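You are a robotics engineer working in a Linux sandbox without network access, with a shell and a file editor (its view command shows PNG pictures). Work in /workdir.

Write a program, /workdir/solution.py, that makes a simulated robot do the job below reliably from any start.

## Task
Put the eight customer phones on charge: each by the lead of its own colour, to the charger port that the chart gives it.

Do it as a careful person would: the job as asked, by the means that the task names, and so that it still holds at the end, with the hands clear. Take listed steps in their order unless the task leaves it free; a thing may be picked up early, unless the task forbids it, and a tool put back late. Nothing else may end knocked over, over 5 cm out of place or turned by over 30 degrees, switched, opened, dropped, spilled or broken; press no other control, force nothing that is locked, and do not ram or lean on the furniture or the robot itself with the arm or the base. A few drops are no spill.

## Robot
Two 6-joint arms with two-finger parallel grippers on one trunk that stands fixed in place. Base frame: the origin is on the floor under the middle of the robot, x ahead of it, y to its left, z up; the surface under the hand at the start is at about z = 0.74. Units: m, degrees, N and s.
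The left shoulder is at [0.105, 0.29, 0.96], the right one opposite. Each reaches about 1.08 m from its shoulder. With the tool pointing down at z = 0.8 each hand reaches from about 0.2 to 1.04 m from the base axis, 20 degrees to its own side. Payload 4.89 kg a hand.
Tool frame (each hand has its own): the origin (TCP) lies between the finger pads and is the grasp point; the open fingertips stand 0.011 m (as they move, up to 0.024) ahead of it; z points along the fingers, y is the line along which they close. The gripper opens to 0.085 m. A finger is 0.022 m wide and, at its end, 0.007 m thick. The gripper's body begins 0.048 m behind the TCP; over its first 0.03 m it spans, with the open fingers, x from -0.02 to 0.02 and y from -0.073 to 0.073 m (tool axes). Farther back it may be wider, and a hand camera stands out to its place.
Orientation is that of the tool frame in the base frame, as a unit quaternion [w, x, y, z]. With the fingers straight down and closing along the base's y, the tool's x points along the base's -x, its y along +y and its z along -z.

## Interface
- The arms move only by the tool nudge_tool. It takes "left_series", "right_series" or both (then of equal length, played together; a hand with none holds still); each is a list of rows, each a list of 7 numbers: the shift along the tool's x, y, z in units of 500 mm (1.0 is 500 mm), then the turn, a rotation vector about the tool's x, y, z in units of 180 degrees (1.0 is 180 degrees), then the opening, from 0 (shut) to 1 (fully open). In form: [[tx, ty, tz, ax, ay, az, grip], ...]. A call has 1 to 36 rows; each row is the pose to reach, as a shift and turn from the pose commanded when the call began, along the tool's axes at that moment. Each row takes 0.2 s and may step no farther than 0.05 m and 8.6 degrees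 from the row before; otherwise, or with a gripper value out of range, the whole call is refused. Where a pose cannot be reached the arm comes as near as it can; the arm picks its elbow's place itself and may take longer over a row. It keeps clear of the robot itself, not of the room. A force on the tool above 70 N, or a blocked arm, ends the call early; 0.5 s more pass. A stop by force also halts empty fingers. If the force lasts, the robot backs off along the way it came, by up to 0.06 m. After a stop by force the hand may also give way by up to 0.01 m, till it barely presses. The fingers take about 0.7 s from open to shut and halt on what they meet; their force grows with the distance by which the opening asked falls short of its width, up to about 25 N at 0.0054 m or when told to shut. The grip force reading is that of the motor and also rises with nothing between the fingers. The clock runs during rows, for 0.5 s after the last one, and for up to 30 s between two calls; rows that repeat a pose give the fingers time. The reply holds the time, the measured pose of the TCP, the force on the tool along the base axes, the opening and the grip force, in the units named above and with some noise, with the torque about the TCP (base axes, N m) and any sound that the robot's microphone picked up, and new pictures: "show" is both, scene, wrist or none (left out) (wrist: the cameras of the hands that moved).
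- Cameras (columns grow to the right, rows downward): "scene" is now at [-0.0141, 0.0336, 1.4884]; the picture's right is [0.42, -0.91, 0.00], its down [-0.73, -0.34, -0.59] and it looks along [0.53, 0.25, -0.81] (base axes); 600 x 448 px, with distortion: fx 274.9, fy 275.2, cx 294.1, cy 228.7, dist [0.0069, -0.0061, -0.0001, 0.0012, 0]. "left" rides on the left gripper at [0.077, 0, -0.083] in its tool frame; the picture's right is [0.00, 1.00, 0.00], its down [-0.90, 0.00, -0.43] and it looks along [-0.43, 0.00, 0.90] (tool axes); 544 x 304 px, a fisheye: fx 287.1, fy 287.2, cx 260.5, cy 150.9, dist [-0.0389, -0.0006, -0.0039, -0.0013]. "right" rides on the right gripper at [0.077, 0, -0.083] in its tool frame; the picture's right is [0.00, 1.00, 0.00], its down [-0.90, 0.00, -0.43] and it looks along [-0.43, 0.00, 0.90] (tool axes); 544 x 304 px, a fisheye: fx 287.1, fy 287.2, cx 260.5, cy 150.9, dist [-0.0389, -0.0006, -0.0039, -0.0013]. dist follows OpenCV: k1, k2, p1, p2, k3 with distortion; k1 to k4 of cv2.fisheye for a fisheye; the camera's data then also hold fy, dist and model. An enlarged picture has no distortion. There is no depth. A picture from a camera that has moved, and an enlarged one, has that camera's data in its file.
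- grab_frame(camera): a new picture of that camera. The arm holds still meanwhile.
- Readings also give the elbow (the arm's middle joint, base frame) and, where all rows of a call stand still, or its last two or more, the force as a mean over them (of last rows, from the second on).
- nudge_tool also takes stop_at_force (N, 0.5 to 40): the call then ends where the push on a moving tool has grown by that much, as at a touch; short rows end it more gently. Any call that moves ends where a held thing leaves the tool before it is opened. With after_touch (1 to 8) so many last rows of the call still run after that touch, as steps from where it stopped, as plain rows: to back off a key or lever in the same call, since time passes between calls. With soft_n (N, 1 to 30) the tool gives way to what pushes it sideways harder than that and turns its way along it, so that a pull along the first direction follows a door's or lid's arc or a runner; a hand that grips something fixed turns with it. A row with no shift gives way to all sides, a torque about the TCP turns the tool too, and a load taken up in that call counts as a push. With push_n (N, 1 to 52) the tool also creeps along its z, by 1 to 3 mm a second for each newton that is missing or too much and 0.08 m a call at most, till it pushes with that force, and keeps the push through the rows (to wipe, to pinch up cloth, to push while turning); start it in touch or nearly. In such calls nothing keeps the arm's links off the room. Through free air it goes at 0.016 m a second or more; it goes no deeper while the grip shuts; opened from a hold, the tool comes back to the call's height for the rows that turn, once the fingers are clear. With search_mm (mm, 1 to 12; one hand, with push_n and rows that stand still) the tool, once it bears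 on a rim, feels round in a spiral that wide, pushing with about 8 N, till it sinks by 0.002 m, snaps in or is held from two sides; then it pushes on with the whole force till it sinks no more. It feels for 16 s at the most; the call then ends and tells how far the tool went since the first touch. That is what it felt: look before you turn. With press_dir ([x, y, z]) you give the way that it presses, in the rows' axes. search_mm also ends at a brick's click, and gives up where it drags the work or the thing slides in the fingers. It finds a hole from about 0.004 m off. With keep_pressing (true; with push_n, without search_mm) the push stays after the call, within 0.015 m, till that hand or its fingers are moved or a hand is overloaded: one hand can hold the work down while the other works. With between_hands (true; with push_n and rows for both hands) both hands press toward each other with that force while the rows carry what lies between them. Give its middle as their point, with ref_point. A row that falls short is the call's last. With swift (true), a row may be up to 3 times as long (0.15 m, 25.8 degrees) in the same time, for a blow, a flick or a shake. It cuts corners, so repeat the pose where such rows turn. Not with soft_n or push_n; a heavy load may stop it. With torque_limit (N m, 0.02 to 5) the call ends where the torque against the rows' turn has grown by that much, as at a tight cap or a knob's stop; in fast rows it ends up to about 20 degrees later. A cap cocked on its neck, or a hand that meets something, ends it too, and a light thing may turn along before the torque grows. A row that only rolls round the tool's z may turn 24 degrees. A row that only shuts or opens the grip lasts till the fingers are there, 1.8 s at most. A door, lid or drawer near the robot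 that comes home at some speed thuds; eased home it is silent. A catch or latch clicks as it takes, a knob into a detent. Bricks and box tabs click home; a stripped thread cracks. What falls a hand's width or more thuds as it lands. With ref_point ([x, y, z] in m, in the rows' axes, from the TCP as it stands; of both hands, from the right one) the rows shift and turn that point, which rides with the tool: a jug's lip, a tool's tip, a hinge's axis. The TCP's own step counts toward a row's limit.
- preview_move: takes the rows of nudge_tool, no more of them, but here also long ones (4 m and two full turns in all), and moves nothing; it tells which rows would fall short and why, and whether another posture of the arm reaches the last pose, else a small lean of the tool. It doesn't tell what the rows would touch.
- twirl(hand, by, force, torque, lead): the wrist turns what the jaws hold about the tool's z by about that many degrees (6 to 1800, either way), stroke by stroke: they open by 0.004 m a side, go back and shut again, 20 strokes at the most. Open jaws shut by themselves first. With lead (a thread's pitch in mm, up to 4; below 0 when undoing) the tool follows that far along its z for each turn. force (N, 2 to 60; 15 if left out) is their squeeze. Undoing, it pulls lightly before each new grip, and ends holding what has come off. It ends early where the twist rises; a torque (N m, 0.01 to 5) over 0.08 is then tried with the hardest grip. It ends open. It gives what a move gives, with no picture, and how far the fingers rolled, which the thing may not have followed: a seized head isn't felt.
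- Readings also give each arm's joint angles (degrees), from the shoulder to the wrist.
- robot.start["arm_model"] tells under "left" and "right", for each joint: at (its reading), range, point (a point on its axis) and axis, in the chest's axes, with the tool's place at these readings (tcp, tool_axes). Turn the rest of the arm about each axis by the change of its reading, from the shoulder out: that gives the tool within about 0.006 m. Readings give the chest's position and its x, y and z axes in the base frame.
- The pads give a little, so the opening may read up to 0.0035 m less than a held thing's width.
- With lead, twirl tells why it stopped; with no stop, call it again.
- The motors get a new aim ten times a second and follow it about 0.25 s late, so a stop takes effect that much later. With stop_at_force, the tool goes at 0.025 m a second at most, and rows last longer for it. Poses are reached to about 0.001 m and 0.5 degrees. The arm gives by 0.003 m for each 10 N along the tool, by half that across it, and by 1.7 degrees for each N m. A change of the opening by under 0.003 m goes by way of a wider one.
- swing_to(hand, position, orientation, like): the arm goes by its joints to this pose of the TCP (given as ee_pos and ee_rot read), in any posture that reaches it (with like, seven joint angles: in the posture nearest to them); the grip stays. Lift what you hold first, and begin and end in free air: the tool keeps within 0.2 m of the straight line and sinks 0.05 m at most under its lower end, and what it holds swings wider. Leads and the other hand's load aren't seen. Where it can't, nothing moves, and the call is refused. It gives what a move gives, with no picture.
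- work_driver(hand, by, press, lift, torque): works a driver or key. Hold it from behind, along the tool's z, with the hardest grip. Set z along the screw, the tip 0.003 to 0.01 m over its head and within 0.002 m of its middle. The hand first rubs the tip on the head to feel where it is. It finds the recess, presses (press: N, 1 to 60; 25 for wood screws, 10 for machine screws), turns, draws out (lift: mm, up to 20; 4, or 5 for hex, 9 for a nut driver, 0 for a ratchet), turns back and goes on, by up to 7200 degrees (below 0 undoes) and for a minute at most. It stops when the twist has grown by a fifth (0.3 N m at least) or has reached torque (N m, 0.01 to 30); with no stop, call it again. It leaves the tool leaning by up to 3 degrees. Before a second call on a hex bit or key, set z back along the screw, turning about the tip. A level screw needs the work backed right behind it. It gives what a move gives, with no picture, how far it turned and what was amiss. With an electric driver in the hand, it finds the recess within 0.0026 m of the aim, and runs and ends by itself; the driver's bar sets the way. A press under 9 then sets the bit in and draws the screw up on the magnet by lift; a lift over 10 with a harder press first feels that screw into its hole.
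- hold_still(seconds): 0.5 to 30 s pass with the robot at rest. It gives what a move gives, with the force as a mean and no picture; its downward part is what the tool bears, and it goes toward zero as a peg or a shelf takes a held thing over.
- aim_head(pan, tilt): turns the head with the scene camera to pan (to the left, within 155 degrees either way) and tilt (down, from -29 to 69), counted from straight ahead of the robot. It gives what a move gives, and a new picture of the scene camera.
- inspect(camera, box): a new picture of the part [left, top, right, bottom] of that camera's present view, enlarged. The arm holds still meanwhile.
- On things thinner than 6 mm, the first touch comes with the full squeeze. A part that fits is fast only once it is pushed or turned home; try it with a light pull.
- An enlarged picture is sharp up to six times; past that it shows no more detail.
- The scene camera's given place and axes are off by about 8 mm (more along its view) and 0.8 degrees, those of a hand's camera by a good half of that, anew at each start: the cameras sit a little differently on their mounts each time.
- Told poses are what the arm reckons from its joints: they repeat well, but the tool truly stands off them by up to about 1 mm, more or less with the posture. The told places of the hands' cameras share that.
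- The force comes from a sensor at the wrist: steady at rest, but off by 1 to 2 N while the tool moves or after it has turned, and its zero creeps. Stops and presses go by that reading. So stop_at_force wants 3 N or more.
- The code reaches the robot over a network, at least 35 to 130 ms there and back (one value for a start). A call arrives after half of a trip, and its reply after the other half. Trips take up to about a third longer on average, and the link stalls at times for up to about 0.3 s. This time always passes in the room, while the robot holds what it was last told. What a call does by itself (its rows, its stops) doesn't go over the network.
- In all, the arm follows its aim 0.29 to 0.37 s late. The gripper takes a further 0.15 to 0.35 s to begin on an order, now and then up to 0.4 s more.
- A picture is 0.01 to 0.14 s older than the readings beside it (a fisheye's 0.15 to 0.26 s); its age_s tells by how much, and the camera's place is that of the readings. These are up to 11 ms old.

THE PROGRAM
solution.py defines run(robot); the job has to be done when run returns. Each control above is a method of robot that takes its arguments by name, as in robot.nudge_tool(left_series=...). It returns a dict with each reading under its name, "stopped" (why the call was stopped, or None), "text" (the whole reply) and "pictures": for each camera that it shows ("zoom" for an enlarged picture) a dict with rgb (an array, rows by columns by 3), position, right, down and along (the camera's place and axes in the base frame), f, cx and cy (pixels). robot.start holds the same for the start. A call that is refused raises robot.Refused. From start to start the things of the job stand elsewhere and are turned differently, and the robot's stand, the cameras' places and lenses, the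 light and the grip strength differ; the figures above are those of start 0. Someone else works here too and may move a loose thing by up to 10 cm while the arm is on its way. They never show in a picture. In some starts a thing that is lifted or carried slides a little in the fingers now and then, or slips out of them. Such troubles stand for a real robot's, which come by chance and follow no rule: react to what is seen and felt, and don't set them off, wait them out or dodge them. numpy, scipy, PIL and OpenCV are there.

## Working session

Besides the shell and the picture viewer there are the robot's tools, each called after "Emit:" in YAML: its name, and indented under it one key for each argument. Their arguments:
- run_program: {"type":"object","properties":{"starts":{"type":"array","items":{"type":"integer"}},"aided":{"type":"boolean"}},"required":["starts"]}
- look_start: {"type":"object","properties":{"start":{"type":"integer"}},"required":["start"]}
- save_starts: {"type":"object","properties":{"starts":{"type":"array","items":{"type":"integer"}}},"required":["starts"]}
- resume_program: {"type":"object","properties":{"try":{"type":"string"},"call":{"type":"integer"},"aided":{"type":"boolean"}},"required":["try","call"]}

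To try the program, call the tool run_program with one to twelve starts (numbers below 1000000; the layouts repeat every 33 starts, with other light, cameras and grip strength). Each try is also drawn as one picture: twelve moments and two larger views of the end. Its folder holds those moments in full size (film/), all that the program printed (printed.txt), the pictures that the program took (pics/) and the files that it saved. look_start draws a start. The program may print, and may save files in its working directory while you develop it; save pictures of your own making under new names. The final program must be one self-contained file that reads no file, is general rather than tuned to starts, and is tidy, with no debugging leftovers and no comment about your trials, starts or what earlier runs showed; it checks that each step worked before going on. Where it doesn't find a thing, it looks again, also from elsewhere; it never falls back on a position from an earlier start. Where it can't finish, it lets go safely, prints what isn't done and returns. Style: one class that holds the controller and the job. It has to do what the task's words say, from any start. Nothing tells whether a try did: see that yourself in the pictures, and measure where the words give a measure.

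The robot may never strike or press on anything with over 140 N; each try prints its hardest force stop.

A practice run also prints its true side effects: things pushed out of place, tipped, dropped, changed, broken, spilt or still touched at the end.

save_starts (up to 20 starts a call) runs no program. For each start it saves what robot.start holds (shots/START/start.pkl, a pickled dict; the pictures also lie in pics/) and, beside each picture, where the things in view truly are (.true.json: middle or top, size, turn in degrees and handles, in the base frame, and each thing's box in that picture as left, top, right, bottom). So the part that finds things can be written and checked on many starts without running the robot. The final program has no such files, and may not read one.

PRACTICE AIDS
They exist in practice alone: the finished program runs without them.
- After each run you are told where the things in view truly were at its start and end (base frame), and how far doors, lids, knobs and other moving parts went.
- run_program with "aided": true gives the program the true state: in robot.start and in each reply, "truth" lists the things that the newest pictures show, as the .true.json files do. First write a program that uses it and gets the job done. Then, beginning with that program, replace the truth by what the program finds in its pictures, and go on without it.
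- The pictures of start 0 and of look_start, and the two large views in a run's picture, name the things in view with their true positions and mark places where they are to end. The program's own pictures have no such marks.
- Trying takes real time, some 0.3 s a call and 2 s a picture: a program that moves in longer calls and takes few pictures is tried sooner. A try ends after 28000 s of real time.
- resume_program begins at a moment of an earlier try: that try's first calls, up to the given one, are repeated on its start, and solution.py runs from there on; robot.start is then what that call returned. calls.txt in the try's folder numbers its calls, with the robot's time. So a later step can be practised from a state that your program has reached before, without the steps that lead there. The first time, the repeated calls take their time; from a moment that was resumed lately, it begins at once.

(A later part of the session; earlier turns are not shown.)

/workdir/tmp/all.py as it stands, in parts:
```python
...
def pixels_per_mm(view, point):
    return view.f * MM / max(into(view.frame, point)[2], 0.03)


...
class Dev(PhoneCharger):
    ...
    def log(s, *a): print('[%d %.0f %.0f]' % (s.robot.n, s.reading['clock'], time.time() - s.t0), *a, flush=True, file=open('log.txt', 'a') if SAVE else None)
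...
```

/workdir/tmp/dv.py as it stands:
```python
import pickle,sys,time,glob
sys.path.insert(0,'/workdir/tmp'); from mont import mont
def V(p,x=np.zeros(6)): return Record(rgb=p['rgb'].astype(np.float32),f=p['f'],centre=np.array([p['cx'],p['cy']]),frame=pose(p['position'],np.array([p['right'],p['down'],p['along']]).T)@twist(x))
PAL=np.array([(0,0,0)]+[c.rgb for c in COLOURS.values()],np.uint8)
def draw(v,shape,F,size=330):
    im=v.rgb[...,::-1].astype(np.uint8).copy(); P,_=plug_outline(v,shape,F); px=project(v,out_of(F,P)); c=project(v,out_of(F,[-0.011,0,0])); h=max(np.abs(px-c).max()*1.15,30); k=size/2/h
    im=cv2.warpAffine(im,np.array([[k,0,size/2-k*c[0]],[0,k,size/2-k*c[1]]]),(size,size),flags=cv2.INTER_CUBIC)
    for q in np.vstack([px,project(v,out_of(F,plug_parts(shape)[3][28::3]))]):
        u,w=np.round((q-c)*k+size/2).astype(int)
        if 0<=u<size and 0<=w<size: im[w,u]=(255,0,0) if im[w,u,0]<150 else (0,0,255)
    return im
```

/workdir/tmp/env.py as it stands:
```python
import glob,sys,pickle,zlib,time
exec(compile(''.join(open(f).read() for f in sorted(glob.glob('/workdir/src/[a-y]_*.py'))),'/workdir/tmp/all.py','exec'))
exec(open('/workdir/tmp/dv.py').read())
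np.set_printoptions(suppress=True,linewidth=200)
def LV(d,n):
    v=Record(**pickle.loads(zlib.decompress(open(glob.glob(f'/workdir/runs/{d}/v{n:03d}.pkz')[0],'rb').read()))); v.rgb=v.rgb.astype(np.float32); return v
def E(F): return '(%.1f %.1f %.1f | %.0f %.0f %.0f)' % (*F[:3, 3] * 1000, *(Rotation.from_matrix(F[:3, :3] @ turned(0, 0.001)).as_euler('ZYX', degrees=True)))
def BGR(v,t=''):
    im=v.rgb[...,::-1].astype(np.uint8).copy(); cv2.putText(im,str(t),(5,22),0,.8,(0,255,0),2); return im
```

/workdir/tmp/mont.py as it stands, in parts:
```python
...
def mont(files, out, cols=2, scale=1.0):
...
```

```bash
cd /workdir && cat > tmp/lg.sh <<'EOF'
# compact log view
f=$1; shift
grep -v adjust /workdir/runs/$f/log.txt | sed -E 's/stopped in row ([0-9]+) \((left|right) hand\): /S\1 /g; s/the force on the tool changed by as much as was asked/force/g; s/; the commanded pose now lies on the row.s line, as far along as the tool got//g; s/; the commanded pose is now the measured one//g; s/it sank and bears again, or is held from two sides/sank/g; s/the (left|right) tool went since the first touch/went/; s/  +/ /g' | cut -c1-230
EOF
for s in 0 1 8; do echo "#### $s"; sh tmp/lg.sh 009_start$s | grep -v spotted | grep -E "=====|GRIP|measured|hold|PUSH|TROUBLE|DONE|FAILED|lay out| S[0-9]|END" | head -60; done
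```

```text
#### 0
[16 20 44] ===== red charger
[20 25 54] GRIP None
[24 30 65] measured [11, 12] (159.0 341.1 6.5 | 103 -5 90) 0.31
[24 30 65] GRIP None
[32 41 85] measured [15, 16] (223.7 199.4 6.0 | -74 30 -81) 0.40
[32 41 85] GRIP None
[36 44 93] measured [17, 18] (257.4 216.1 5.0 | -67 0 -145) 0.59
[36 44 93] GRIP None
[44 57 115] TROUBLE RuntimeError: it was not found where it can be gripped
[45 58 117] GRIP None
[49 63 126] measured [23, 24] (158.6 341.4 6.9 | 104 -10 93) 0.28
[49 63 126] GRIP None
[53 68 135] GRIP None
[57 72 141] measured [27, 28] (159.0 341.7 7.0 | 103 -8 92) 0.28
[57 72 141] GRIP None
[69 90 168] TROUBLE RuntimeError: it was not found where it can be gripped
[70 91 169] GRIP None
[74 98 179] measured [35, 36] (158.7 341.5 7.3 | 103 -6 91) 0.28
[74 98 179] GRIP None
[78 103 187] GRIP None
[82 107 192] measured [39, 40] (158.4 340.5 3.5 | 105 3 71) 0.28
[82 107 192] GRIP None
[94 125 216] TROUBLE RuntimeError: it was not found where it can be gripped
[95 126 217] GRIP None
[99 134 226] measured [47, 48] (158.9 341.7 7.5 | 104 -8 91) 0.33
[99 134 226] GRIP None
[103 139 234] GRIP None
[103 139 234] GRIP None
[115 155 255] TROUBLE RuntimeError: it was not found where it can be gripped
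[116 156 256] GRIP None
[116 156 256] GRIP None
[120 162 265] GRIP None
[120 162 265] GRIP None
[132 178 285] TROUBLE RuntimeError: it was not found where it can be gripped
[133 180 286] GRIP None
[133 180 286] GRIP None
[137 185 294] GRIP None
[141 190 299] measured [67, 68] (159.4 340.5 7.5 | 103 -6 94) 0.26
[141 190 299] GRIP None
[153 207 323] TROUBLE RuntimeError: it was not found where it can be gripped
[154 208 324] FAILED red charger
[156 213 329] END seated 0 pics 75 real 329 TROUBLE:rec TROUBLE:rec TROUBLE:rec TROUBLE:rec TROUBLE:rec TROUBLE:rec
#### 1
[16 22 47] ===== red charger
[24 33 69] measured [11, 12] (212.2 48.8 3.5 | -60 -0 6) 0.80
[24 33 69] GRIP left direct 0 slope 115 side -1 width 17 open 31 crowd -0.01 short 3.1 bank 6 cost 11.9
[27 38 74] lay out
[38 67 134] measured [14, 15] (-235.6 -181.4 4.0 | -59 2 -3) 0.93
[38 67 134] GRIP left direct 1 slope 42 side 1 width 17 open 31 crowd -0.01 short 0.9 bank -3 cost 1.2
[43 79 159] hold v16 (-0.1 0.0 -0.1 | 1.2 -1.4 0.3) [0.66 0.5 0.55 0.53 0.51]
[45 84 169] mv l 12 (-21.2 74.6 87.6 | 1 -44 -0) err [ 0.2 0.2 11.4] F [1.4 0.3 1.1] w 17.2 S11 force heard: snap S11 force
[45 84 169] PUSH True (0.4 0.1 -0.5 | 0.2 0.6 0.4)
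[47 87 173] DONE red charger
[48 87 174] ===== red phone
[54 95 185] measured [19, 20] (-234.3 145.2 5.9 | 179 9 99) 0.70
[54 95 186] GRIP left direct 1 slope 42 side 1 width 8 open 22 crowd -0.01 short 0.0 bank 9 cost 4.7
[59 105 203] hold v21 (0.2 0.1 0.0 | 2.8 0.1 1.9) [0.62 0.47 0.48 0.4 0.52]
[61 110 211] mv l 11 (91.9 117.6 166.8 | 3 -45 -0) err [ 0.5 -0.4 11.9] F [1.4 0.1 1.7] w 8.4 S11 force heard: snap S11 force
[61 110 211] PUSH True (-0.1 -0.8 -0.4 | -0.1 0.1 -0.7)
[63 112 215] DONE red phone
[64 112 216] ===== blue charger
[68 122 232] measured [23, 24] (95.3 183.9 4.0 | -101 0 0) 0.93
[68 122 232] GRIP left direct 0 slope 90 side -1 width 17 open 31 crowd -0.01 short 0.7 bank 0 cost 9.0
[71 127 243] lay out
[82 153 286] measured [26, 27] (-179.2 -0.0 3.6 | -78 10 0) 0.96
[82 153 286] GRIP left direct 1 slope 42 side 1 width 17 open 31 crowd -0.01 short 0.0 bank 0 cost 0.5
[87 165 305] hold v28 (0.4 0.0 -0.5 | 0.3 2.4 0.7) [0.66 0.52 0.55 0.44 0.49]
[89 169 312] mv l 12 (-19.5 105.1 98.5 | -0 -40 1) err [-0.4 0.5 20.4] F [0.5 0.5 1.3] w 16.7 S7 force S7 force
[91 175 325] mv l 3 (-18.1 104.8 88.8 | -0 -42 1) err [ 1. 0.2 -10.3] F [-0.6 0.4 1.9] w 16.7 S3 sank went: [0.0004, 0.0, -0.0095] heard: snap S3 sank
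[91 175 325] PUSH True (0.5 -0.3 -2.1 | -0.2 2.3 0.1)
[93 178 329] DONE blue charger
[94 178 330] ===== blue phone
[100 185 340] measured [31, 32] (-88.0 11.8 5.9 | -121 0 58) 0.94
[100 185 340] GRIP left direct 0 slope 115 side -1 width 8 open 22 crowd 0.04 short 2.6 bank -32 cost 14.0
[103 191 345] lay out
[103 191 345] TROUBLE RuntimeError: there is no room to lay it out
[111 200 361] measured [34, 35] (-85.7 10.6 5.7 | -120 0 58) 0.93
[111 200 362] GRIP left direct 0 slope 115 side -1 width 8 open 22 crowd 0.05 short 2.8 bank -32 cost 14.6
[114 205 367] lay out
[114 205 367] TROUBLE RuntimeError: there is no room to lay it out
[122 215 385] measured [37, 38] (-83.0 9.1 5.6 | -119 0 58) 0.89
[122 215 385] GRIP None
[128 221 397] measured [40, 41] (-82.8 9.1 5.2 | -119 0 57) 0.94
[128 221 397] GRIP None
[134 228 409] measured [43, 44] (-82.7 9.0 5.9 | -119 -0 57) 0.92
[134 228 409] GRIP None
[144 243 434] measured [48, 49] (-2.3 178.5 9.8 | 59 -12 78) 0.00
[144 243 434] GRIP None
[144 243 434] TROUBLE RuntimeError: it was not found where it can be gripped
[151 252 449] measured [51, 52] (-82.4 9.1 6.4 | -119 0 57) 0.92
[151 252 449] GRIP None
[157 259 461] measured [54, 55] (-82.7 8.8 5.5 | -119 0 56) 0.94
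[157 259 461] GRIP None
[163 266 472] measured [57, 58] (-82.4 8.4 4.7 | -119 -0 56) 0.92
[163 266 472] GRIP None
[169 274 484] TROUBLE RuntimeError: it was not found where it can be gripped
[176 282 495] measured [63, 64] (-83.1 8.5 5.4 | -119 0 54) 0.88
[176 282 495] GRIP None
[182 289 505] measured [66, 67] (-82.6 8.8 5.2 | -119 0 56) 0.94
[182 289 505] GRIP None
[188 295 515] measured [69, 70] (-82.4 8.7 5.4 | -119 -0 56) 0.95
[188 295 515] GRIP None
[198 310 536] measured [74, 75] (-8.9 179.6 10.6 | 72 -11 62) 0.00
#### 8
[16 21 47] ===== red charger
[24 30 66] measured [11, 12] (219.2 176.3 3.3 | -81 -0 0) 0.90
[24 30 66] GRIP left direct 0 slope 90 side -1 width 17 open 31 crowd -0.01 short 1.2 bank 0 cost 8.5
[27 35 72] lay out
[38 57 124] measured [14, 15] (-150.0 1.7 3.7 | -78 8 -0) 0.92
[38 57 124] GRIP left direct 1 slope 42 side -1 width 17 open 31 crowd -0.01 short 0.0 bank -0 cost 0.3
[44 72 158] hold v16 (-0.2 -0.2 0.4 | 0.5 -5.5 -0.5) [0.86 0.85 0.66 0.85 0.54]
[46 76 168] mv l 12 (-22.2 74.5 86.2 | -179 48 1) err [-0.4 -0.3 11.5] F [-0.8 -0.1 1.5] w 16.6 S12 force heard: snap S12 force
[46 76 168] PUSH True (0.2 0.4 0.1 | 0.1 0.7 0.1)
[48 79 172] DONE red charger
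[49 79 173] ===== red phone
[55 88 186] measured [19, 20] (-175.0 7.0 4.0 | 175 13 -7) 0.94
[59 91 191] measured [20, 21, 22] (-174.8 6.7 3.9 | 175 14 -6) 0.93
[59 91 191] GRIP left direct 1 slope 42 side 1 width 13 open 27 crowd -0.01 short 0.0 bank -6 cost 0.5
[64 101 207] hold v23 (-0.4 -0.1 -0.3 | -0.8 -0.6 0.7) [0.61 0.43 0.43 0.46 0.51]
[66 105 217] mv l 11 (110.4 98.6 166.6 | 89 -43 1) err [ 0.1 0.5 11.9] F [ 0.1 -0.2 3.8] w 12.9 S10 force heard: snap S10 force
[66 105 217] PUSH True (-0.0 0.2 -0.6 | 0.1 0.2 0.1)
[68 108 220] DONE red phone
[69 108 221] ===== blue charger
[69 108 221] GRIP None
[73 114 228] measured [25, 26] (229.3 93.6 4.4 | -55 -0 2) 0.92
[73 114 229] GRIP left direct 0 slope 90 side 1 width 13 open 27 crowd -0.01 short 0.4 bank 2 cost 7.8
[76 118 233] lay out
[76 118 237] TROUBLE RuntimeError: there is no room to lay it out
[80 127 248] GRIP None
[84 131 254] measured [28, 29] (230.0 93.9 4.5 | -55 -0 1) 0.91
[84 131 254] GRIP left direct 0 slope 90 side 1 width 13 open 27 crowd -0.01 short 0.0 bank 1 cost 7.3
[87 135 258] lay out
[87 135 263] TROUBLE RuntimeError: there is no room to lay it out
[91 144 272] GRIP None
[95 149 279] measured [31, 32] (230.1 94.1 4.3 | -55 -1 1) 0.93
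[95 149 279] GRIP left direct 0 slope 90 side 1 width 13 open 27 crowd -0.01 short 0.1 bank 1 cost 7.4
[98 153 282] lay out
[98 153 286] TROUBLE RuntimeError: there is no room to lay it out
[102 162 297] GRIP None
[106 166 303] measured [34, 35] (230.3 94.1 4.5 | -55 -1 1) 0.92
[106 166 303] GRIP left direct 0 slope 90 side 1 width 13 open 27 crowd -0.01 short 0.1 bank 1 cost 7.5
[109 171 307] lay out
[109 171 311] TROUBLE RuntimeError: there is no room to lay it out
[113 179 321] GRIP None
[117 183 328] measured [37, 38] (230.6 94.3 4.6 | -55 -1 0) 0.92
[117 183 328] GRIP left direct 0 slope 90 side 1 width 13 open 27 crowd -0.01 short 0.0 bank 0 cost 7.3
[120 188 332] lay out
[120 188 336] TROUBLE RuntimeError: there is no room to lay it out
[128 201 352] measured [40, 41] (199.0 72.9 8.2 | -54 -6 14) 0.00
[128 201 352] GRIP None
[132 207 359] measured [42, 43] (230.4 94.5 4.0 | -55 -1 1) 0.92
[132 207 360] GRIP left direct 0 slope 90 side 1 width 13 open 27 crowd -0.01 short 0.5 bank 1 cost 7.8
[135 211 363] lay out
[135 211 367] TROUBLE RuntimeError: there is no room to lay it out
[137 217 372] FAILED blue charger
[139 224 378] END seated 2 pics 44 real 378 lay:rec lay:blp TROUBLE:blc lay:blp TROUBLE:blc lay:blp TROUBLE:blc lay:blp TROUBLE:blc lay:blp TROUBLE:blc lay:blp TROUBLE:blc
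```

```bash
cd /workdir && python - <<'EOF'
exec(open('tmp/env.py').read())
ims=[]
for s in (0,1,5,8):
    d=f'009_start{s}'
    fs=sorted(glob.glob(f'runs/{d}/v*.pkz'))
    n=len(fs)
    v=LV(d,n); ims.append(BGR(v,f'{s} v{n}')); print(v.rgb.shape)
mont(ims,'tmp/a.png',2,1)
EOF
```

```text
(447, 600, 3)
(447, 600, 3)
(447, 600, 3)
(447, 600, 3)
```

View /workdir/tmp/a.png

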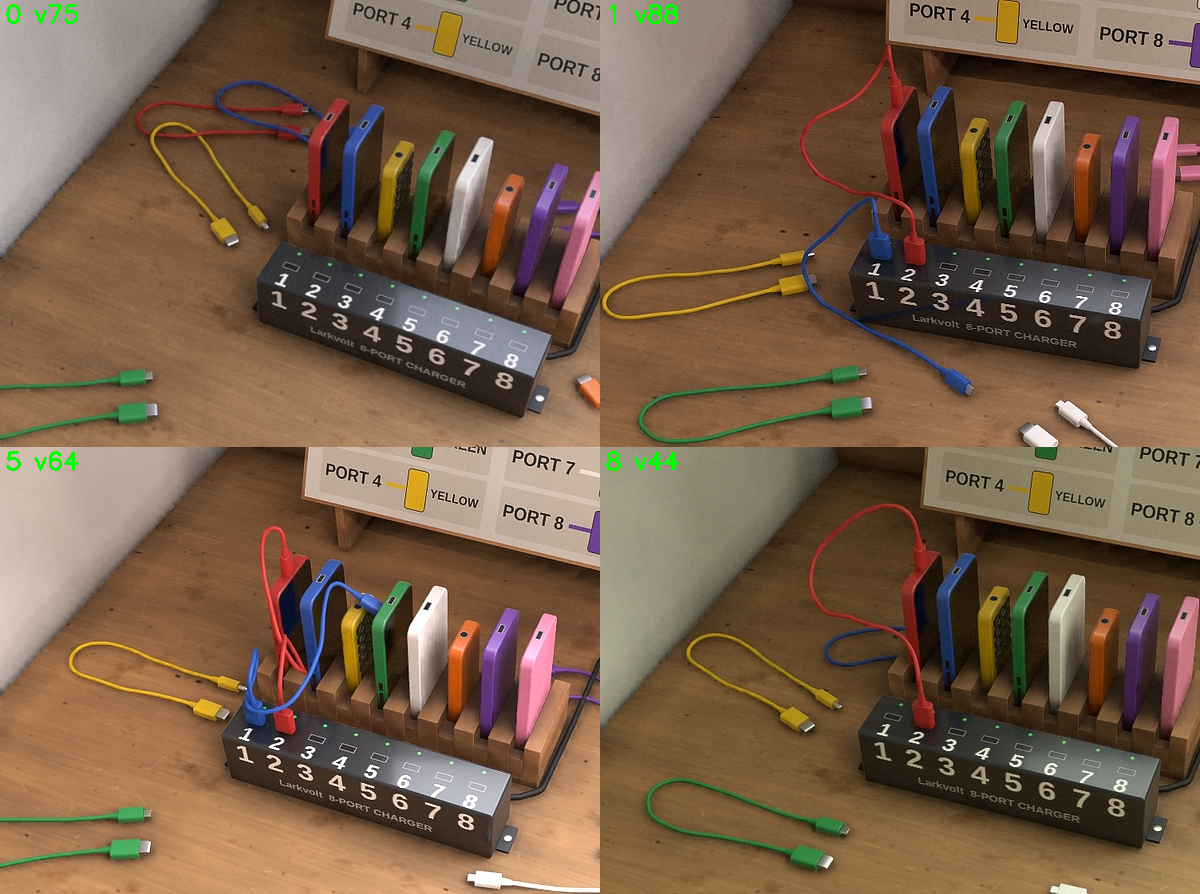

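```bash
cd /workdir && sh tmp/lg.sh 009_start5 | grep -v spotted | sed -n '/^\[117/,/^\[14[5-9]/p' | head -50; python - <<'EOF'
exec(open('tmp/env.py').read())
L=pickle.load(open('tmp/layouts.pkl','rb'))
print(type(L),len(L)); l=L[0]; print(type(l)); print(l if not isinstance(l,dict) else {k:(v if not hasattr(v,'shape') else v.shape) for k,v in list(l.items())[:5]})
EOF
cat tmp/fake.py tmp/sim.py
```

```text
[117 201 390] mv l 1 (-96.9 -11.7 29.2 | -134 5 -8) err [-0.1 0.6 0.1] F [-3. 0.4 5.4] w 13.2 
[117 201 390] lay out
[118 204 397] mv l 8 (-172.0 15.5 35.7 | -120 -10 0) err [-0.6 0.7 -0.3] F [-2.4 -0.4 5.5] w 13.2 
[119 205 401] mv l 2 (-171.4 14.4 26.5 | -120 -10 0) err [ 0. -0.4 0.5] F [-2.3 -0.1 5.8] w 13.2 
[120 206 404] mv l 1 (-171.4 14.5 26.5 | -120 -10 -0) err [ 0. -0.3 0.5] F [-2.4 -0.2 5.5] w 27.3 
[121 208 406] mv l 3 (-168.4 19.2 76.6 | -120 -10 -0) err [ 0.3 -0.4 1.1] F [-2.1 -0.3 4.6] w 27.3 
[122 210 409] mv l 7 (-223.7 -20.2 295.3 | -138 20 12) err [-0.6 -0.8 -0.8] F [-2.8 1.4 4. ] w 85.1 
[123 210 411] survey [-0.18 0. 0. ] 36
[123 210 411] line up blue phone (-153.3 24.4 5.0 | -150 0 0)
[124 216 418] mv l 29 (-148.6 127.2 74.2 | 27 30 0) err [0.9 1.6 0.3] F [-1.2 -0.9 -0.6] w 37.2 
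[126 218 422] mv l 3 (-113.2 46.3 69.0 | 30 40 -0) err [-0.1 -0.8 -0.1] F [-1.4 -0.9 -0.8] w 27.3 
[127 218 423] measured [37, 38] (-154.2 23.2 5.0 | -149 0 43) 0.90
[127 218 424] GRIP left direct 1 slope 50 side 1 width 13 open 27 crowd -0.01 short 1.2 bank 43 cost 5.8
[128 219 425] mv l 2 (-133.8 39.3 43.9 | 25 39 -10) err [0.3 0.3 0.1] F [-1. -1.2 -0.6] w 27.3 
[129 221 426] mv l 4 (-133.5 39.3 28.3 | 25 39 -10) err [0.6 0.3 0.5] F [-1.4 -1.6 -0.1] w 27.3 
[130 222 428] mv l 1 (-133.5 39.3 28.5 | 25 39 -10) err [0. 0. 0.2] F [-1.3 -1.6 0.1] w 11.2 
[131 227 442] mv l 21 (109.5 32.6 187.0 | 90 -50 -0) err [-0.5 0.3 0.9] F [ 0.6 0.9 -6.2] w 11.2 
[132 227 444] hold v39 (0.0 0.0 0.0 | -0.0 -0.0 0.0) [0.42 0.25 0.41 0.26 0.31]
[133 229 448] mv l 4 (109.7 62.8 179.1 | 90 -50 -0) err [-0.3 0.5 0. ] F [ 1.4 1.1 -5.6] w 11.2 
[134 230 453] mv l 11 (110.4 62.2 176.1 | 90 -50 -0) err [ 0.4 -0.1 18. ] F [-0.5 -0.5 1.1] w 10.8 S7 force S7 force
[135 231 455] mv l 1 (109.3 62.1 176.8 | 90 -50 0) err [-0.7 -0.2 -0.3] F [ 0.5 -0.2 1.4] w 10.8 
[136 248 503] mv l 3 (107.2 61.6 173.8 | 92 -50 0) err [-2.8 -0.7 -3.3] F [ 2. -2.1 7.9] w 10.8 went: [-0.003, -0.0003, -0.0024]
[136 248 503] PUSH False (-3.8 -3.4 0.7 | -1.5 0.0 -0.0)
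[137 250 508] mv l 5 (109.9 33.1 182.9 | 90 -50 0) err [-0.1 0.8 -3.2] F [-0.8 0.4 -0.3] w 10.8 
[137 250 508] TROUBLE RuntimeError: it did not go into its socket
[138 251 511] mv l 1 (109.8 33.1 182.9 | 90 -50 0) err [-0.1 0. 0. ] F [-0.5 0.3 -0.2] w 26.8 
[139 252 513] mv l 2 (109.8 33.2 213.0 | 90 -50 0) err [-0.1 0.1 0.1] F [ 0. 0.4 -0.6] w 26.8 
[140 255 515] mv l 11 (-133.5 40.9 300.0 | 73 13 5) err [-0.2 0.7 0.2] F [-1.7 -2.1 1.9] w 85.1 
[141 255 516] survey [-0.15 0.02 0. ] 40
[142 257 518] mv l 2 (-153.8 29.0 300.7 | 71 13 5) err [-0.4 1.4 -0. ] F [-1.7 -2.2 2.1] w 85.1 
[143 257 519] survey [-0.19 0. 0. ] 41
[144 259 521] mv l 6 (-74.2 221.8 305.0 | 82 7 0) err [-0.3 -0.4 1. ] F [-1.5 -2.2 1.4] w 85.1 
[145 259 523] survey [-0.09 0.21 0. ] 42
<class 'dict'> 33
<class 'tuple'>
(array([[1.   , 0.   , 0.   , 0.525],
       [0.   , 1.   , 0.   , 0.19 ],
       [0.   , 0.   , 1.   , 0.74 ],
       [0.   , 0.   , 0.   , 1.   ]]), {'red lead': {'name': 'red lead', 'centre': [0.725, 0.514, 0.743], 'corners': [[0.685, 0.563, 0.742], [0.738, 0.434, 0.744], [0.774, 0.448, 0.744], [0.724, 0.576, 0.742]], 'top_z': 0.745, 'box': [279, 213, 348, 248]}, 'red charger plug': {'name': 'red charger plug', 'centre': [0.746, 0.415, 0.745], 'size': [0.017, 0.009, 0.041], 'yaw': 23.0, 'tilt': 90, 'foot_top_z': [0.74, 0.749], 'box': [259, 235, 279, 245]}, 'red phone plug': {'name': 'red phone plug', 'centre': [0.781, 0.431, 0.744], 'size': [0.008, 0.013, 0.036], 'yaw': 79.0, 'tilt': 90, 'foot_top_z': [0.74, 0.748], 'box': [268, 247, 285, 255]}, 'blue lead': {'name': 'blue lead', 'centre': [0.771, 0.449, 0.745], 'corners': [[0.74, 0.377, 0.744], [0.777, 0.368, 0.744], [0.801, 0.502, 0.742], [0.76, 0.512, 0.744]], 'top_z': 0.752, 'box': [247, 235, 316, 259]}, 'blue charger plug': {'name':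 'blue charger plug', 'centre': [0.736, 0.356, 0.744], 'size': [0.017, 0.009, 0.041], 'yaw': -10.0, 'tilt': 90, 'foot_top_z': [0.74, 0.749], 'box': [232, 231, 251, 240]}, 'blue phone plug': {'name': 'blue phone plug', 'centre': [0.774, 0.35, 0.744], 'size': [0.008, 0.013, 0.036], 'yaw': 58.0, 'tilt': 90, 'foot_top_z': [0.74, 0.748], 'box': [231, 245, 248, 252]}, 'yellow lead': {'name': 'yellow lead', 'centre': [0.659, 0.485, 0.743], 'corners': [[0.6, 0.43, 0.744], [0.63, 0.407, 0.745], [0.708, 0.532, 0.744], [0.682, 0.547, 0.746]], 'top_z': 0.746, 'box': [267, 180, 337, 228]}, 'yellow charger plug': {'name': 'yellow charger plug', 'centre': [0.588, 0.413, 0.744], 'size': [0.017, 0.009, 0.041], 'yaw': -34.0, 'tilt': 90, 'foot_top_z': [0.74, 0.749], 'box': [259, 169, 280, 183]}, 'yellow phone plug': {'name': 'yellow phone plug', 'centre': [0.619, 0.39, 0.745], 'size': [0.01, 0.01, 0.04], 'yaw': -33.0, 'tilt': 90, 'foot_top_z': [0.74, 0.75], 'box': [248, 185, 267, 197]}, 'green lead': {'name': 'green lead', 'centre': [0.327, 0.477, 0.742], 'corners': [[0.281, 0.518, 0.742], [0.353, 0.401, 0.744], [0.386, 0.419, 0.744], [0.308, 0.541, 0.742]], 'top_z': 0.744, 'box': [264, -5, 361, 67]}, 'green charger plug': {'name': 'green charger plug', 'centre': [0.364, 0.383, 0.744], 'size': [0.017, 0.009, 0.041], 'yaw': 33.0, 'tilt': 90, 'foot_top_z': [0.74, 0.749], 'box': [240, 40, 264, 58]}, 'green phone plug': {'name': 'green phone plug', 'centre': [0.396, 0.404, 0.744], 'size': [0.008, 0.013, 0.036], 'yaw': 126.0, 'tilt': 90, 'foot_top_z': [0.74, 0.748], 'box': [255, 60, 278, 77]}, 'white lead': {'name': 'white lead', 'centre': [0.385, -0.08, 0.742], 'corners': [[0.361, -0.002, 0.744], [0.368, -0.144, 0.742], [0.407, -0.137, 0.742], [0.399, 0.002, 0.744]], 'top_z': 0.744, 'box': [11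, 63, 59, 102]}, 'white charger plug': {'name': 'white charger plug', 'centre': [0.36, 0.018, 0.744], 'size': [0.017, 0.009, 0.041], 'yaw': 3.0, 'tilt': 90, 'foot_top_z': [0.74, 0.749], 'box': [51, 58, 69, 72]}, 'white phone plug': {'name': 'white phone plug', 'centre': [0.398, 0.02, 0.744], 'size': [0.008, 0.013, 0.036], 'yaw': 85.0, 'tilt': 90, 'foot_top_z': [0.74, 0.748], 'box': [56, 79, 71, 88]}, 'orange lead': {'name': 'orange lead', 'centre': [0.51, -0.064, 0.742], 'corners': [[0.459, -0.102, 0.742], [0.494, -0.123, 0.742], [0.572, -0.01, 0.745], [0.541, 0.011, 0.744]], 'top_z': 0.745, 'box': [28, 111, 75, 165]}})
import pickle,sys,time
class Fake:
    class Refused(Exception): pass
    def __init__(s,n,seed=0):
        s.start=pickle.load(open(f'/workdir/shots/{n}/start.pkl','rb')); S,T=pickle.load(open('/workdir/tmp/layouts.pkl','rb'))[n]
        s.rnd=np.random.default_rng(n+seed*100); s.S=pose(S[:3,3]+[0.002,0.005,0],turned(s.rnd.uniform(-2,2))); s.clock=0; s.pics=0; s.calls=0; s.heard=''
        s.T={h:pose(s.start[h+'_ee_pos'],Rotation.from_quat(np.roll(s.start[h+'_ee_rot'],-1)).as_matrix()) for h in HANDS}; s.w={h:.085 for h in HANDS}; s.held=None
        s.mount={h:twist(s.rnd.normal(size=6)*[.003,.003,.003,.004,.004,.004]) for h in (*HANDS,'scene')}; s.lens=dict(s.start['pictures']); s.P={}; s.seated=set()
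        s.chart='blue red green yellow orange pink white purple'.split()
        for c,d in dict(red=(.22,.2),blue=(.14,.2),yellow=(.03,.21),green=(-.12,.16),white=(-.1,-.15),orange=(.03,-.19),purple=(.13,-.19),pink=(.22,-.16)).items():
            a,b=T.get(c+' charger plug'),T.get(c+' phone plug')
            if a and b:
                pa,pb=[into(s.S,t['centre']) for t in (a,b)]; v=pb-pa; yaw=np.degrees(np.arctan2(v[1],v[0]))-np.sign(d[1])*90
            else:
                yaw=-np.sign(d[1])*90+s.rnd.uniform(-40,40); pa=np.array([*d,0])+s.rnd.uniform(-.015,.015,3); pb=pa+.038*turned(yaw+np.sign(d[1])*90)[:,0]
            for nm,p in (('charger',pa),('phone',pb)): s.P[c,nm]=pose([*p[:2],s.shape(c,nm).thick/2],turned(yaw))@pose([.012,0,0])
    def shape(s,c,nm): return PLUGS['usb' if nm=='charger' else COLOURS[c].plug]
    def socket(s,c,nm): return PORTS[s.chart.index(c)] if nm=='charger' else SLOTS[list(COLOURS).index(c)]+COLOURS[c].height*UP
    def reply(s,stopped=None):
        r=dict(stopped=stopped,text=s.heard,clock=round(s.clock,1),pictures={}); s.heard=''; s.calls+=1
        for h in HANDS: r.update({h+'_ee_pos':s.T[h][:3,3].round(4),h+'_ee_rot':np.roll(Rotation.from_matrix(s.T[h][:3,:3]).as_quat(),1).round(3),h+'_gripper_width':s.w[h],h+'_wrist_force':[0,0,0],h+'_wrist_torque':[0,0,0],h+'_grip_force':0})
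        return r
    def aim_head(s,pan,tilt):
        R=turned(pan,tilt); s.lens['scene']=dict(s.lens['scene'],along=R[:,0],right=-R[:,1],down=-R[:,2]); r=s.reply(); r['pictures']['scene']=s.lens['scene']; return r
    def hold_still(s,seconds): s.clock+=seconds; return s.reply()
    def nudge_tool(s,left_series=None,right_series=None,**kw):
        h='left' if left_series else 'right'; rows=np.array(left_series or right_series); assert len(rows)<=36 and 0<=rows[:,6].min() and rows[:,6].max()<=1
        F=[s.T[h]]+[s.T[h]@twist(r[:6]*[.5,.5,.5,np.pi,np.pi,np.pi]) for r in rows]; stopped=None
        for a,b in zip(F,F[1:]):
            d,g=apart(a,b); assert d<=.05 and g<=8.6,(d,g)
        s.T[h]=F[-1]; s.clock+=.2*len(rows)+.8; T=np.linalg.inv(s.S)@s.T[h]; w=rows[-1,6]*.085
        if s.held and s.held[0]==h:
            _,k,G=s.held; s.P[k]=T@G; d=s.P[k][:3,3]-s.socket(*k); o=(k[0],'phone' if k[1]=='charger' else 'charger')
            if np.hypot(*d[:2])<.002 and d[2]<-.002: s.T[h]=shifted(s.T[h],-d); s.P[k]=shifted(s.P[k],-d); s.heard='heard: snap'; stopped='force'; s.seated.add(k)
            if d[2]>.01: s.seated.discard(k)
            if w>s.w[h]:
                s.held=None; s.w[h]=w
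                if k not in s.seated: s.P[k]=pose([*s.P[k][:2,3],s.shape(*k).thick/2],turned(np.degrees(np.arctan2(s.P[k][1,0],s.P[k][0,0]))))
                if o not in s.seated and k in s.seated:
                    y=s.rnd.uniform(175,230); e=s.rnd.random()<.3; s.P[o]=pose(s.socket(*k)*[1,1,0]+turned(y)[:,0]*s.rnd.uniform(.12,.17)+UP*(s.shape(*o).width if e else s.shape(*o).thick)/2,turned(y+s.rnd.uniform(-20,20),0,90*e))
                elif o not in s.seated: s.P[o]=s.P[k]@pose([-.3,0,0],turned(180))
        else:
            s.w[h]=w
            for k,P in s.P.items():
                if w<.001 and np.linalg.norm(into(T,out_of(P,[-.013,0,0]))-[0,0,.02])<.008:
                    G=np.linalg.inv(T)@P; s.held=(h,k,G); s.w[h]=s.shape(*k).width if abs(G[1,1])>.7 else s.shape(*k).thick; s.clock+=1
        return s.reply(stopped)
    def inspect(s,camera,box):
        s.pics+=1; L=s.lens[camera]; told=view_of(L).told if camera=='scene' else s.T[camera]@pose(HAND_CAMERA,HAND_CAMERA_AXES)
        assert min(box)>=0 and box[2]<=L['rgb'].shape[1] and box[3]<=L['rgb'].shape[0],box
        c=(np.array(box,float).reshape(2,2)-[L['cx'],L['cy']])/L['f']
        if camera!='scene': r=np.linalg.norm(c,axis=1,keepdims=True); c*=np.tan(r*(1+.04*r*r))/r
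        f=544/(c[1]-c[0]).max(); cen=272-f*c.mean(0); v=Record(f=f,centre=cen,frame=np.linalg.inv(s.S)@told@s.mount[camera]); im=np.zeros((1632,1632,3),np.uint8); im[:]=WOOD
        def fill(P,col):
            if into(v.frame,P)[:,2].min()>.02: cv2.fillConvexPoly(im,cv2.convexHull(((project(v,P)*3+1)*16).astype(np.int32)),col,8,4)
        for k,P in s.P.items():
            if k in s.seated: continue
            sh=s.shape(*k)
            for part in [*plug_parts(sh)[:2],np.vstack([ring(x,.0036,.0036,.0018) for x in (-.02,-.1)])]: fill(out_of(P,part),COLOURS[k[0]].rgb)
        for p,c in zip(ICONS,s.chart): fill(box_corners(box_at(p,.005,.01,.015,.015)),COLOURS[c].rgb)
        for p,c in zip(SLOTS,COLOURS.values()): fill(box_corners(box_at(p,c.half,.005,0,c.height)),c.rgb)
        fill(box_corners(CHARGER),(50,50,50))
        for p in LAMPS: fill(p+ring(0,.0028,.0028,.0014)[:,::-1],(90,255,120))
        for k in s.seated:
            for part in plug_parts(s.shape(*k))[:2]: fill(out_of(s.P[k],part),[.8*c for c in COLOURS[k[0]].rgb])
        return dict(stopped=None,text='',pictures=dict(zoom=dict(rgb=cv2.GaussianBlur(cv2.resize(im,(544,544),interpolation=cv2.INTER_AREA),(0,0),.8),position=told[:3,3],right=told[:3,0],down=told[:3,1],along=told[:3,2],f=f,cx=cen[0],cy=cen[1])))
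import glob,sys
exec(compile(''.join(open(f).read() for f in sorted(glob.glob('/workdir/src/[a-z]_*.py'))),'/workdir/tmp/all.py','exec'))
exec(open('/workdir/tmp/fake.py').read())
SAVE=False
for n in sys.argv[1:]:
    print('START',n); run(Fake(int(n)%33,int(n)//33))
```

```bash
cd /workdir && python - <<'EOF'
exec(open('tmp/env.py').read())
ims=[]
for s,n in ((5,20),(5,33),(5,36),(5,39),(1,18),(1,30),(8,18),(8,16)):
    v=LV(f'009_start{s}',n); ims.append(cv2.resize(BGR(v,f'{s} v{n}'),(400,400)))
mont(ims,'tmp/a.png',4,1)
EOF
```

```text
(no output)
```

View /workdir/tmp/a.png

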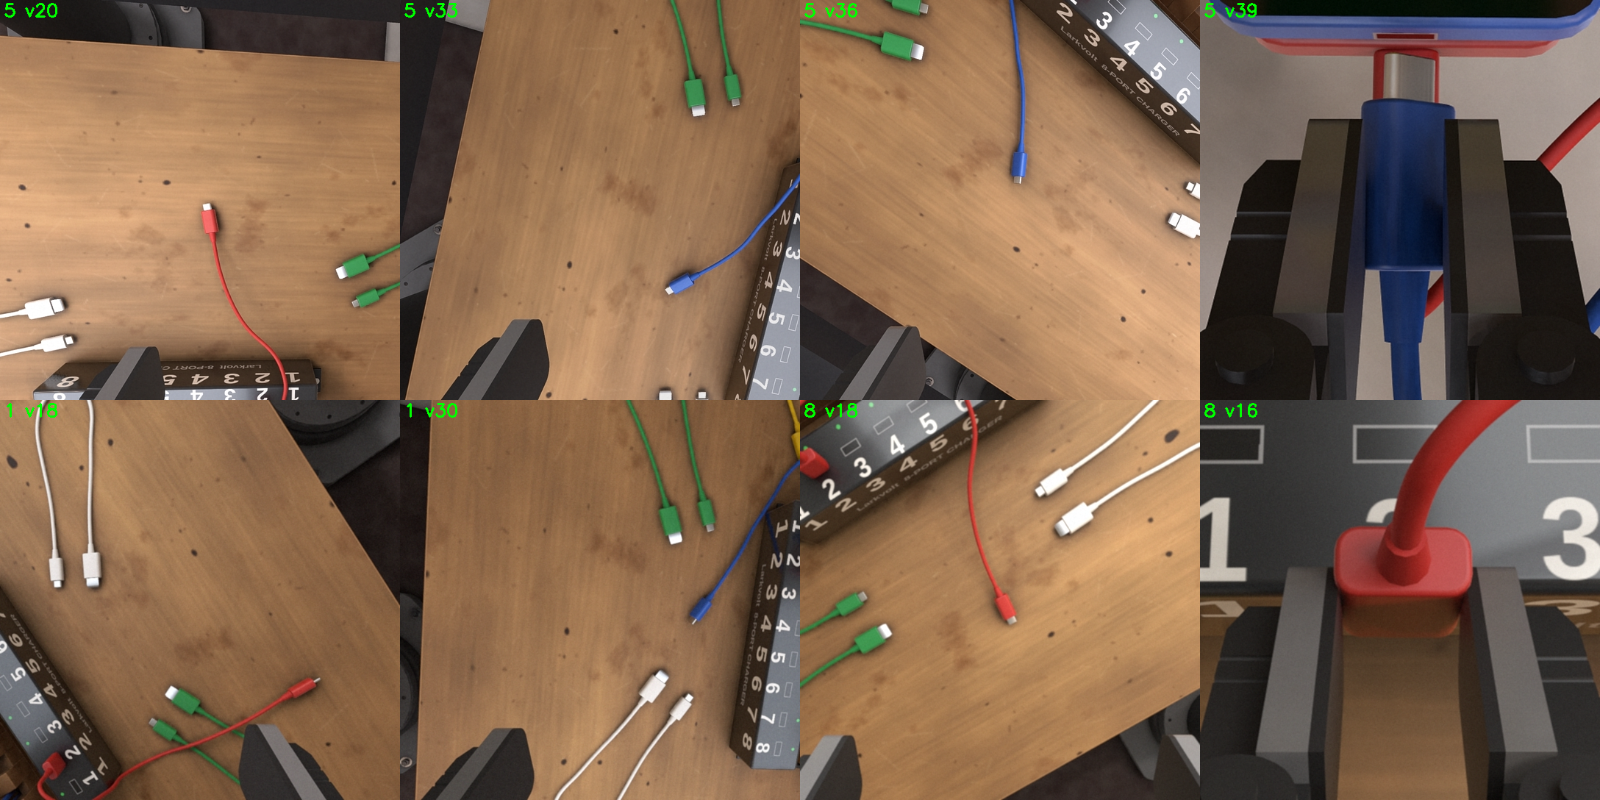

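```bash
cd /workdir && python - <<'EOF'
exec(open('tmp/env.py').read())
ims=[]
for s in (5,1,8):
    d=f'009_start{s}'
    for ns,sh,F in pickle.load(open(f'runs/{d}/marks.pkl','rb')):
        if len(ns)==1:
            v=LV(d,ns[0]); im=draw(v,Record(**sh),F,390); cv2.putText(im,f'{s} v{ns[0]}',(5,22),0,.7,(0,255,0),2); ims.append(im)
            print(s,ns,E(np.linalg.inv(v.tool)@F),pixels_per_mm(v,F[:3,3]))
mont(ims,'tmp/a.png',4,1)
EOF
```

```text
5 [16] (0.3 -0.0 32.6 | 1 -53 180) 9.567371567559809
5 [17] (0.5 -0.3 33.0 | -1 -51 179) 9.739270044223163
5 [18] (0.3 -0.3 33.1 | -0 -51 178) 9.748660686982925
5 [23] (3.0 0.1 33.5 | 1 -44 -179) 9.874997475856118
5 [31] (0.7 -0.0 33.0 | 0 -53 178) 9.582030235257156
5 [39] (5.0 0.0 33.8 | 0 -40 180) 9.986997431370522
1 [16] (2.4 -0.0 33.7 | -0 -47 -179) 9.903879243609223
1 [21] (4.9 0.0 31.9 | -0 -46 -87) 9.750252987119676
1 [28] (3.1 -0.0 33.8 | -1 -50 -179) 9.697068913985852
8 [16] (-3.4 -0.2 32.7 | -179 -43 -180) 9.337687423904093
8 [23] (2.3 0.1 33.4 | -1 -47 -180) 9.922068054047394
```

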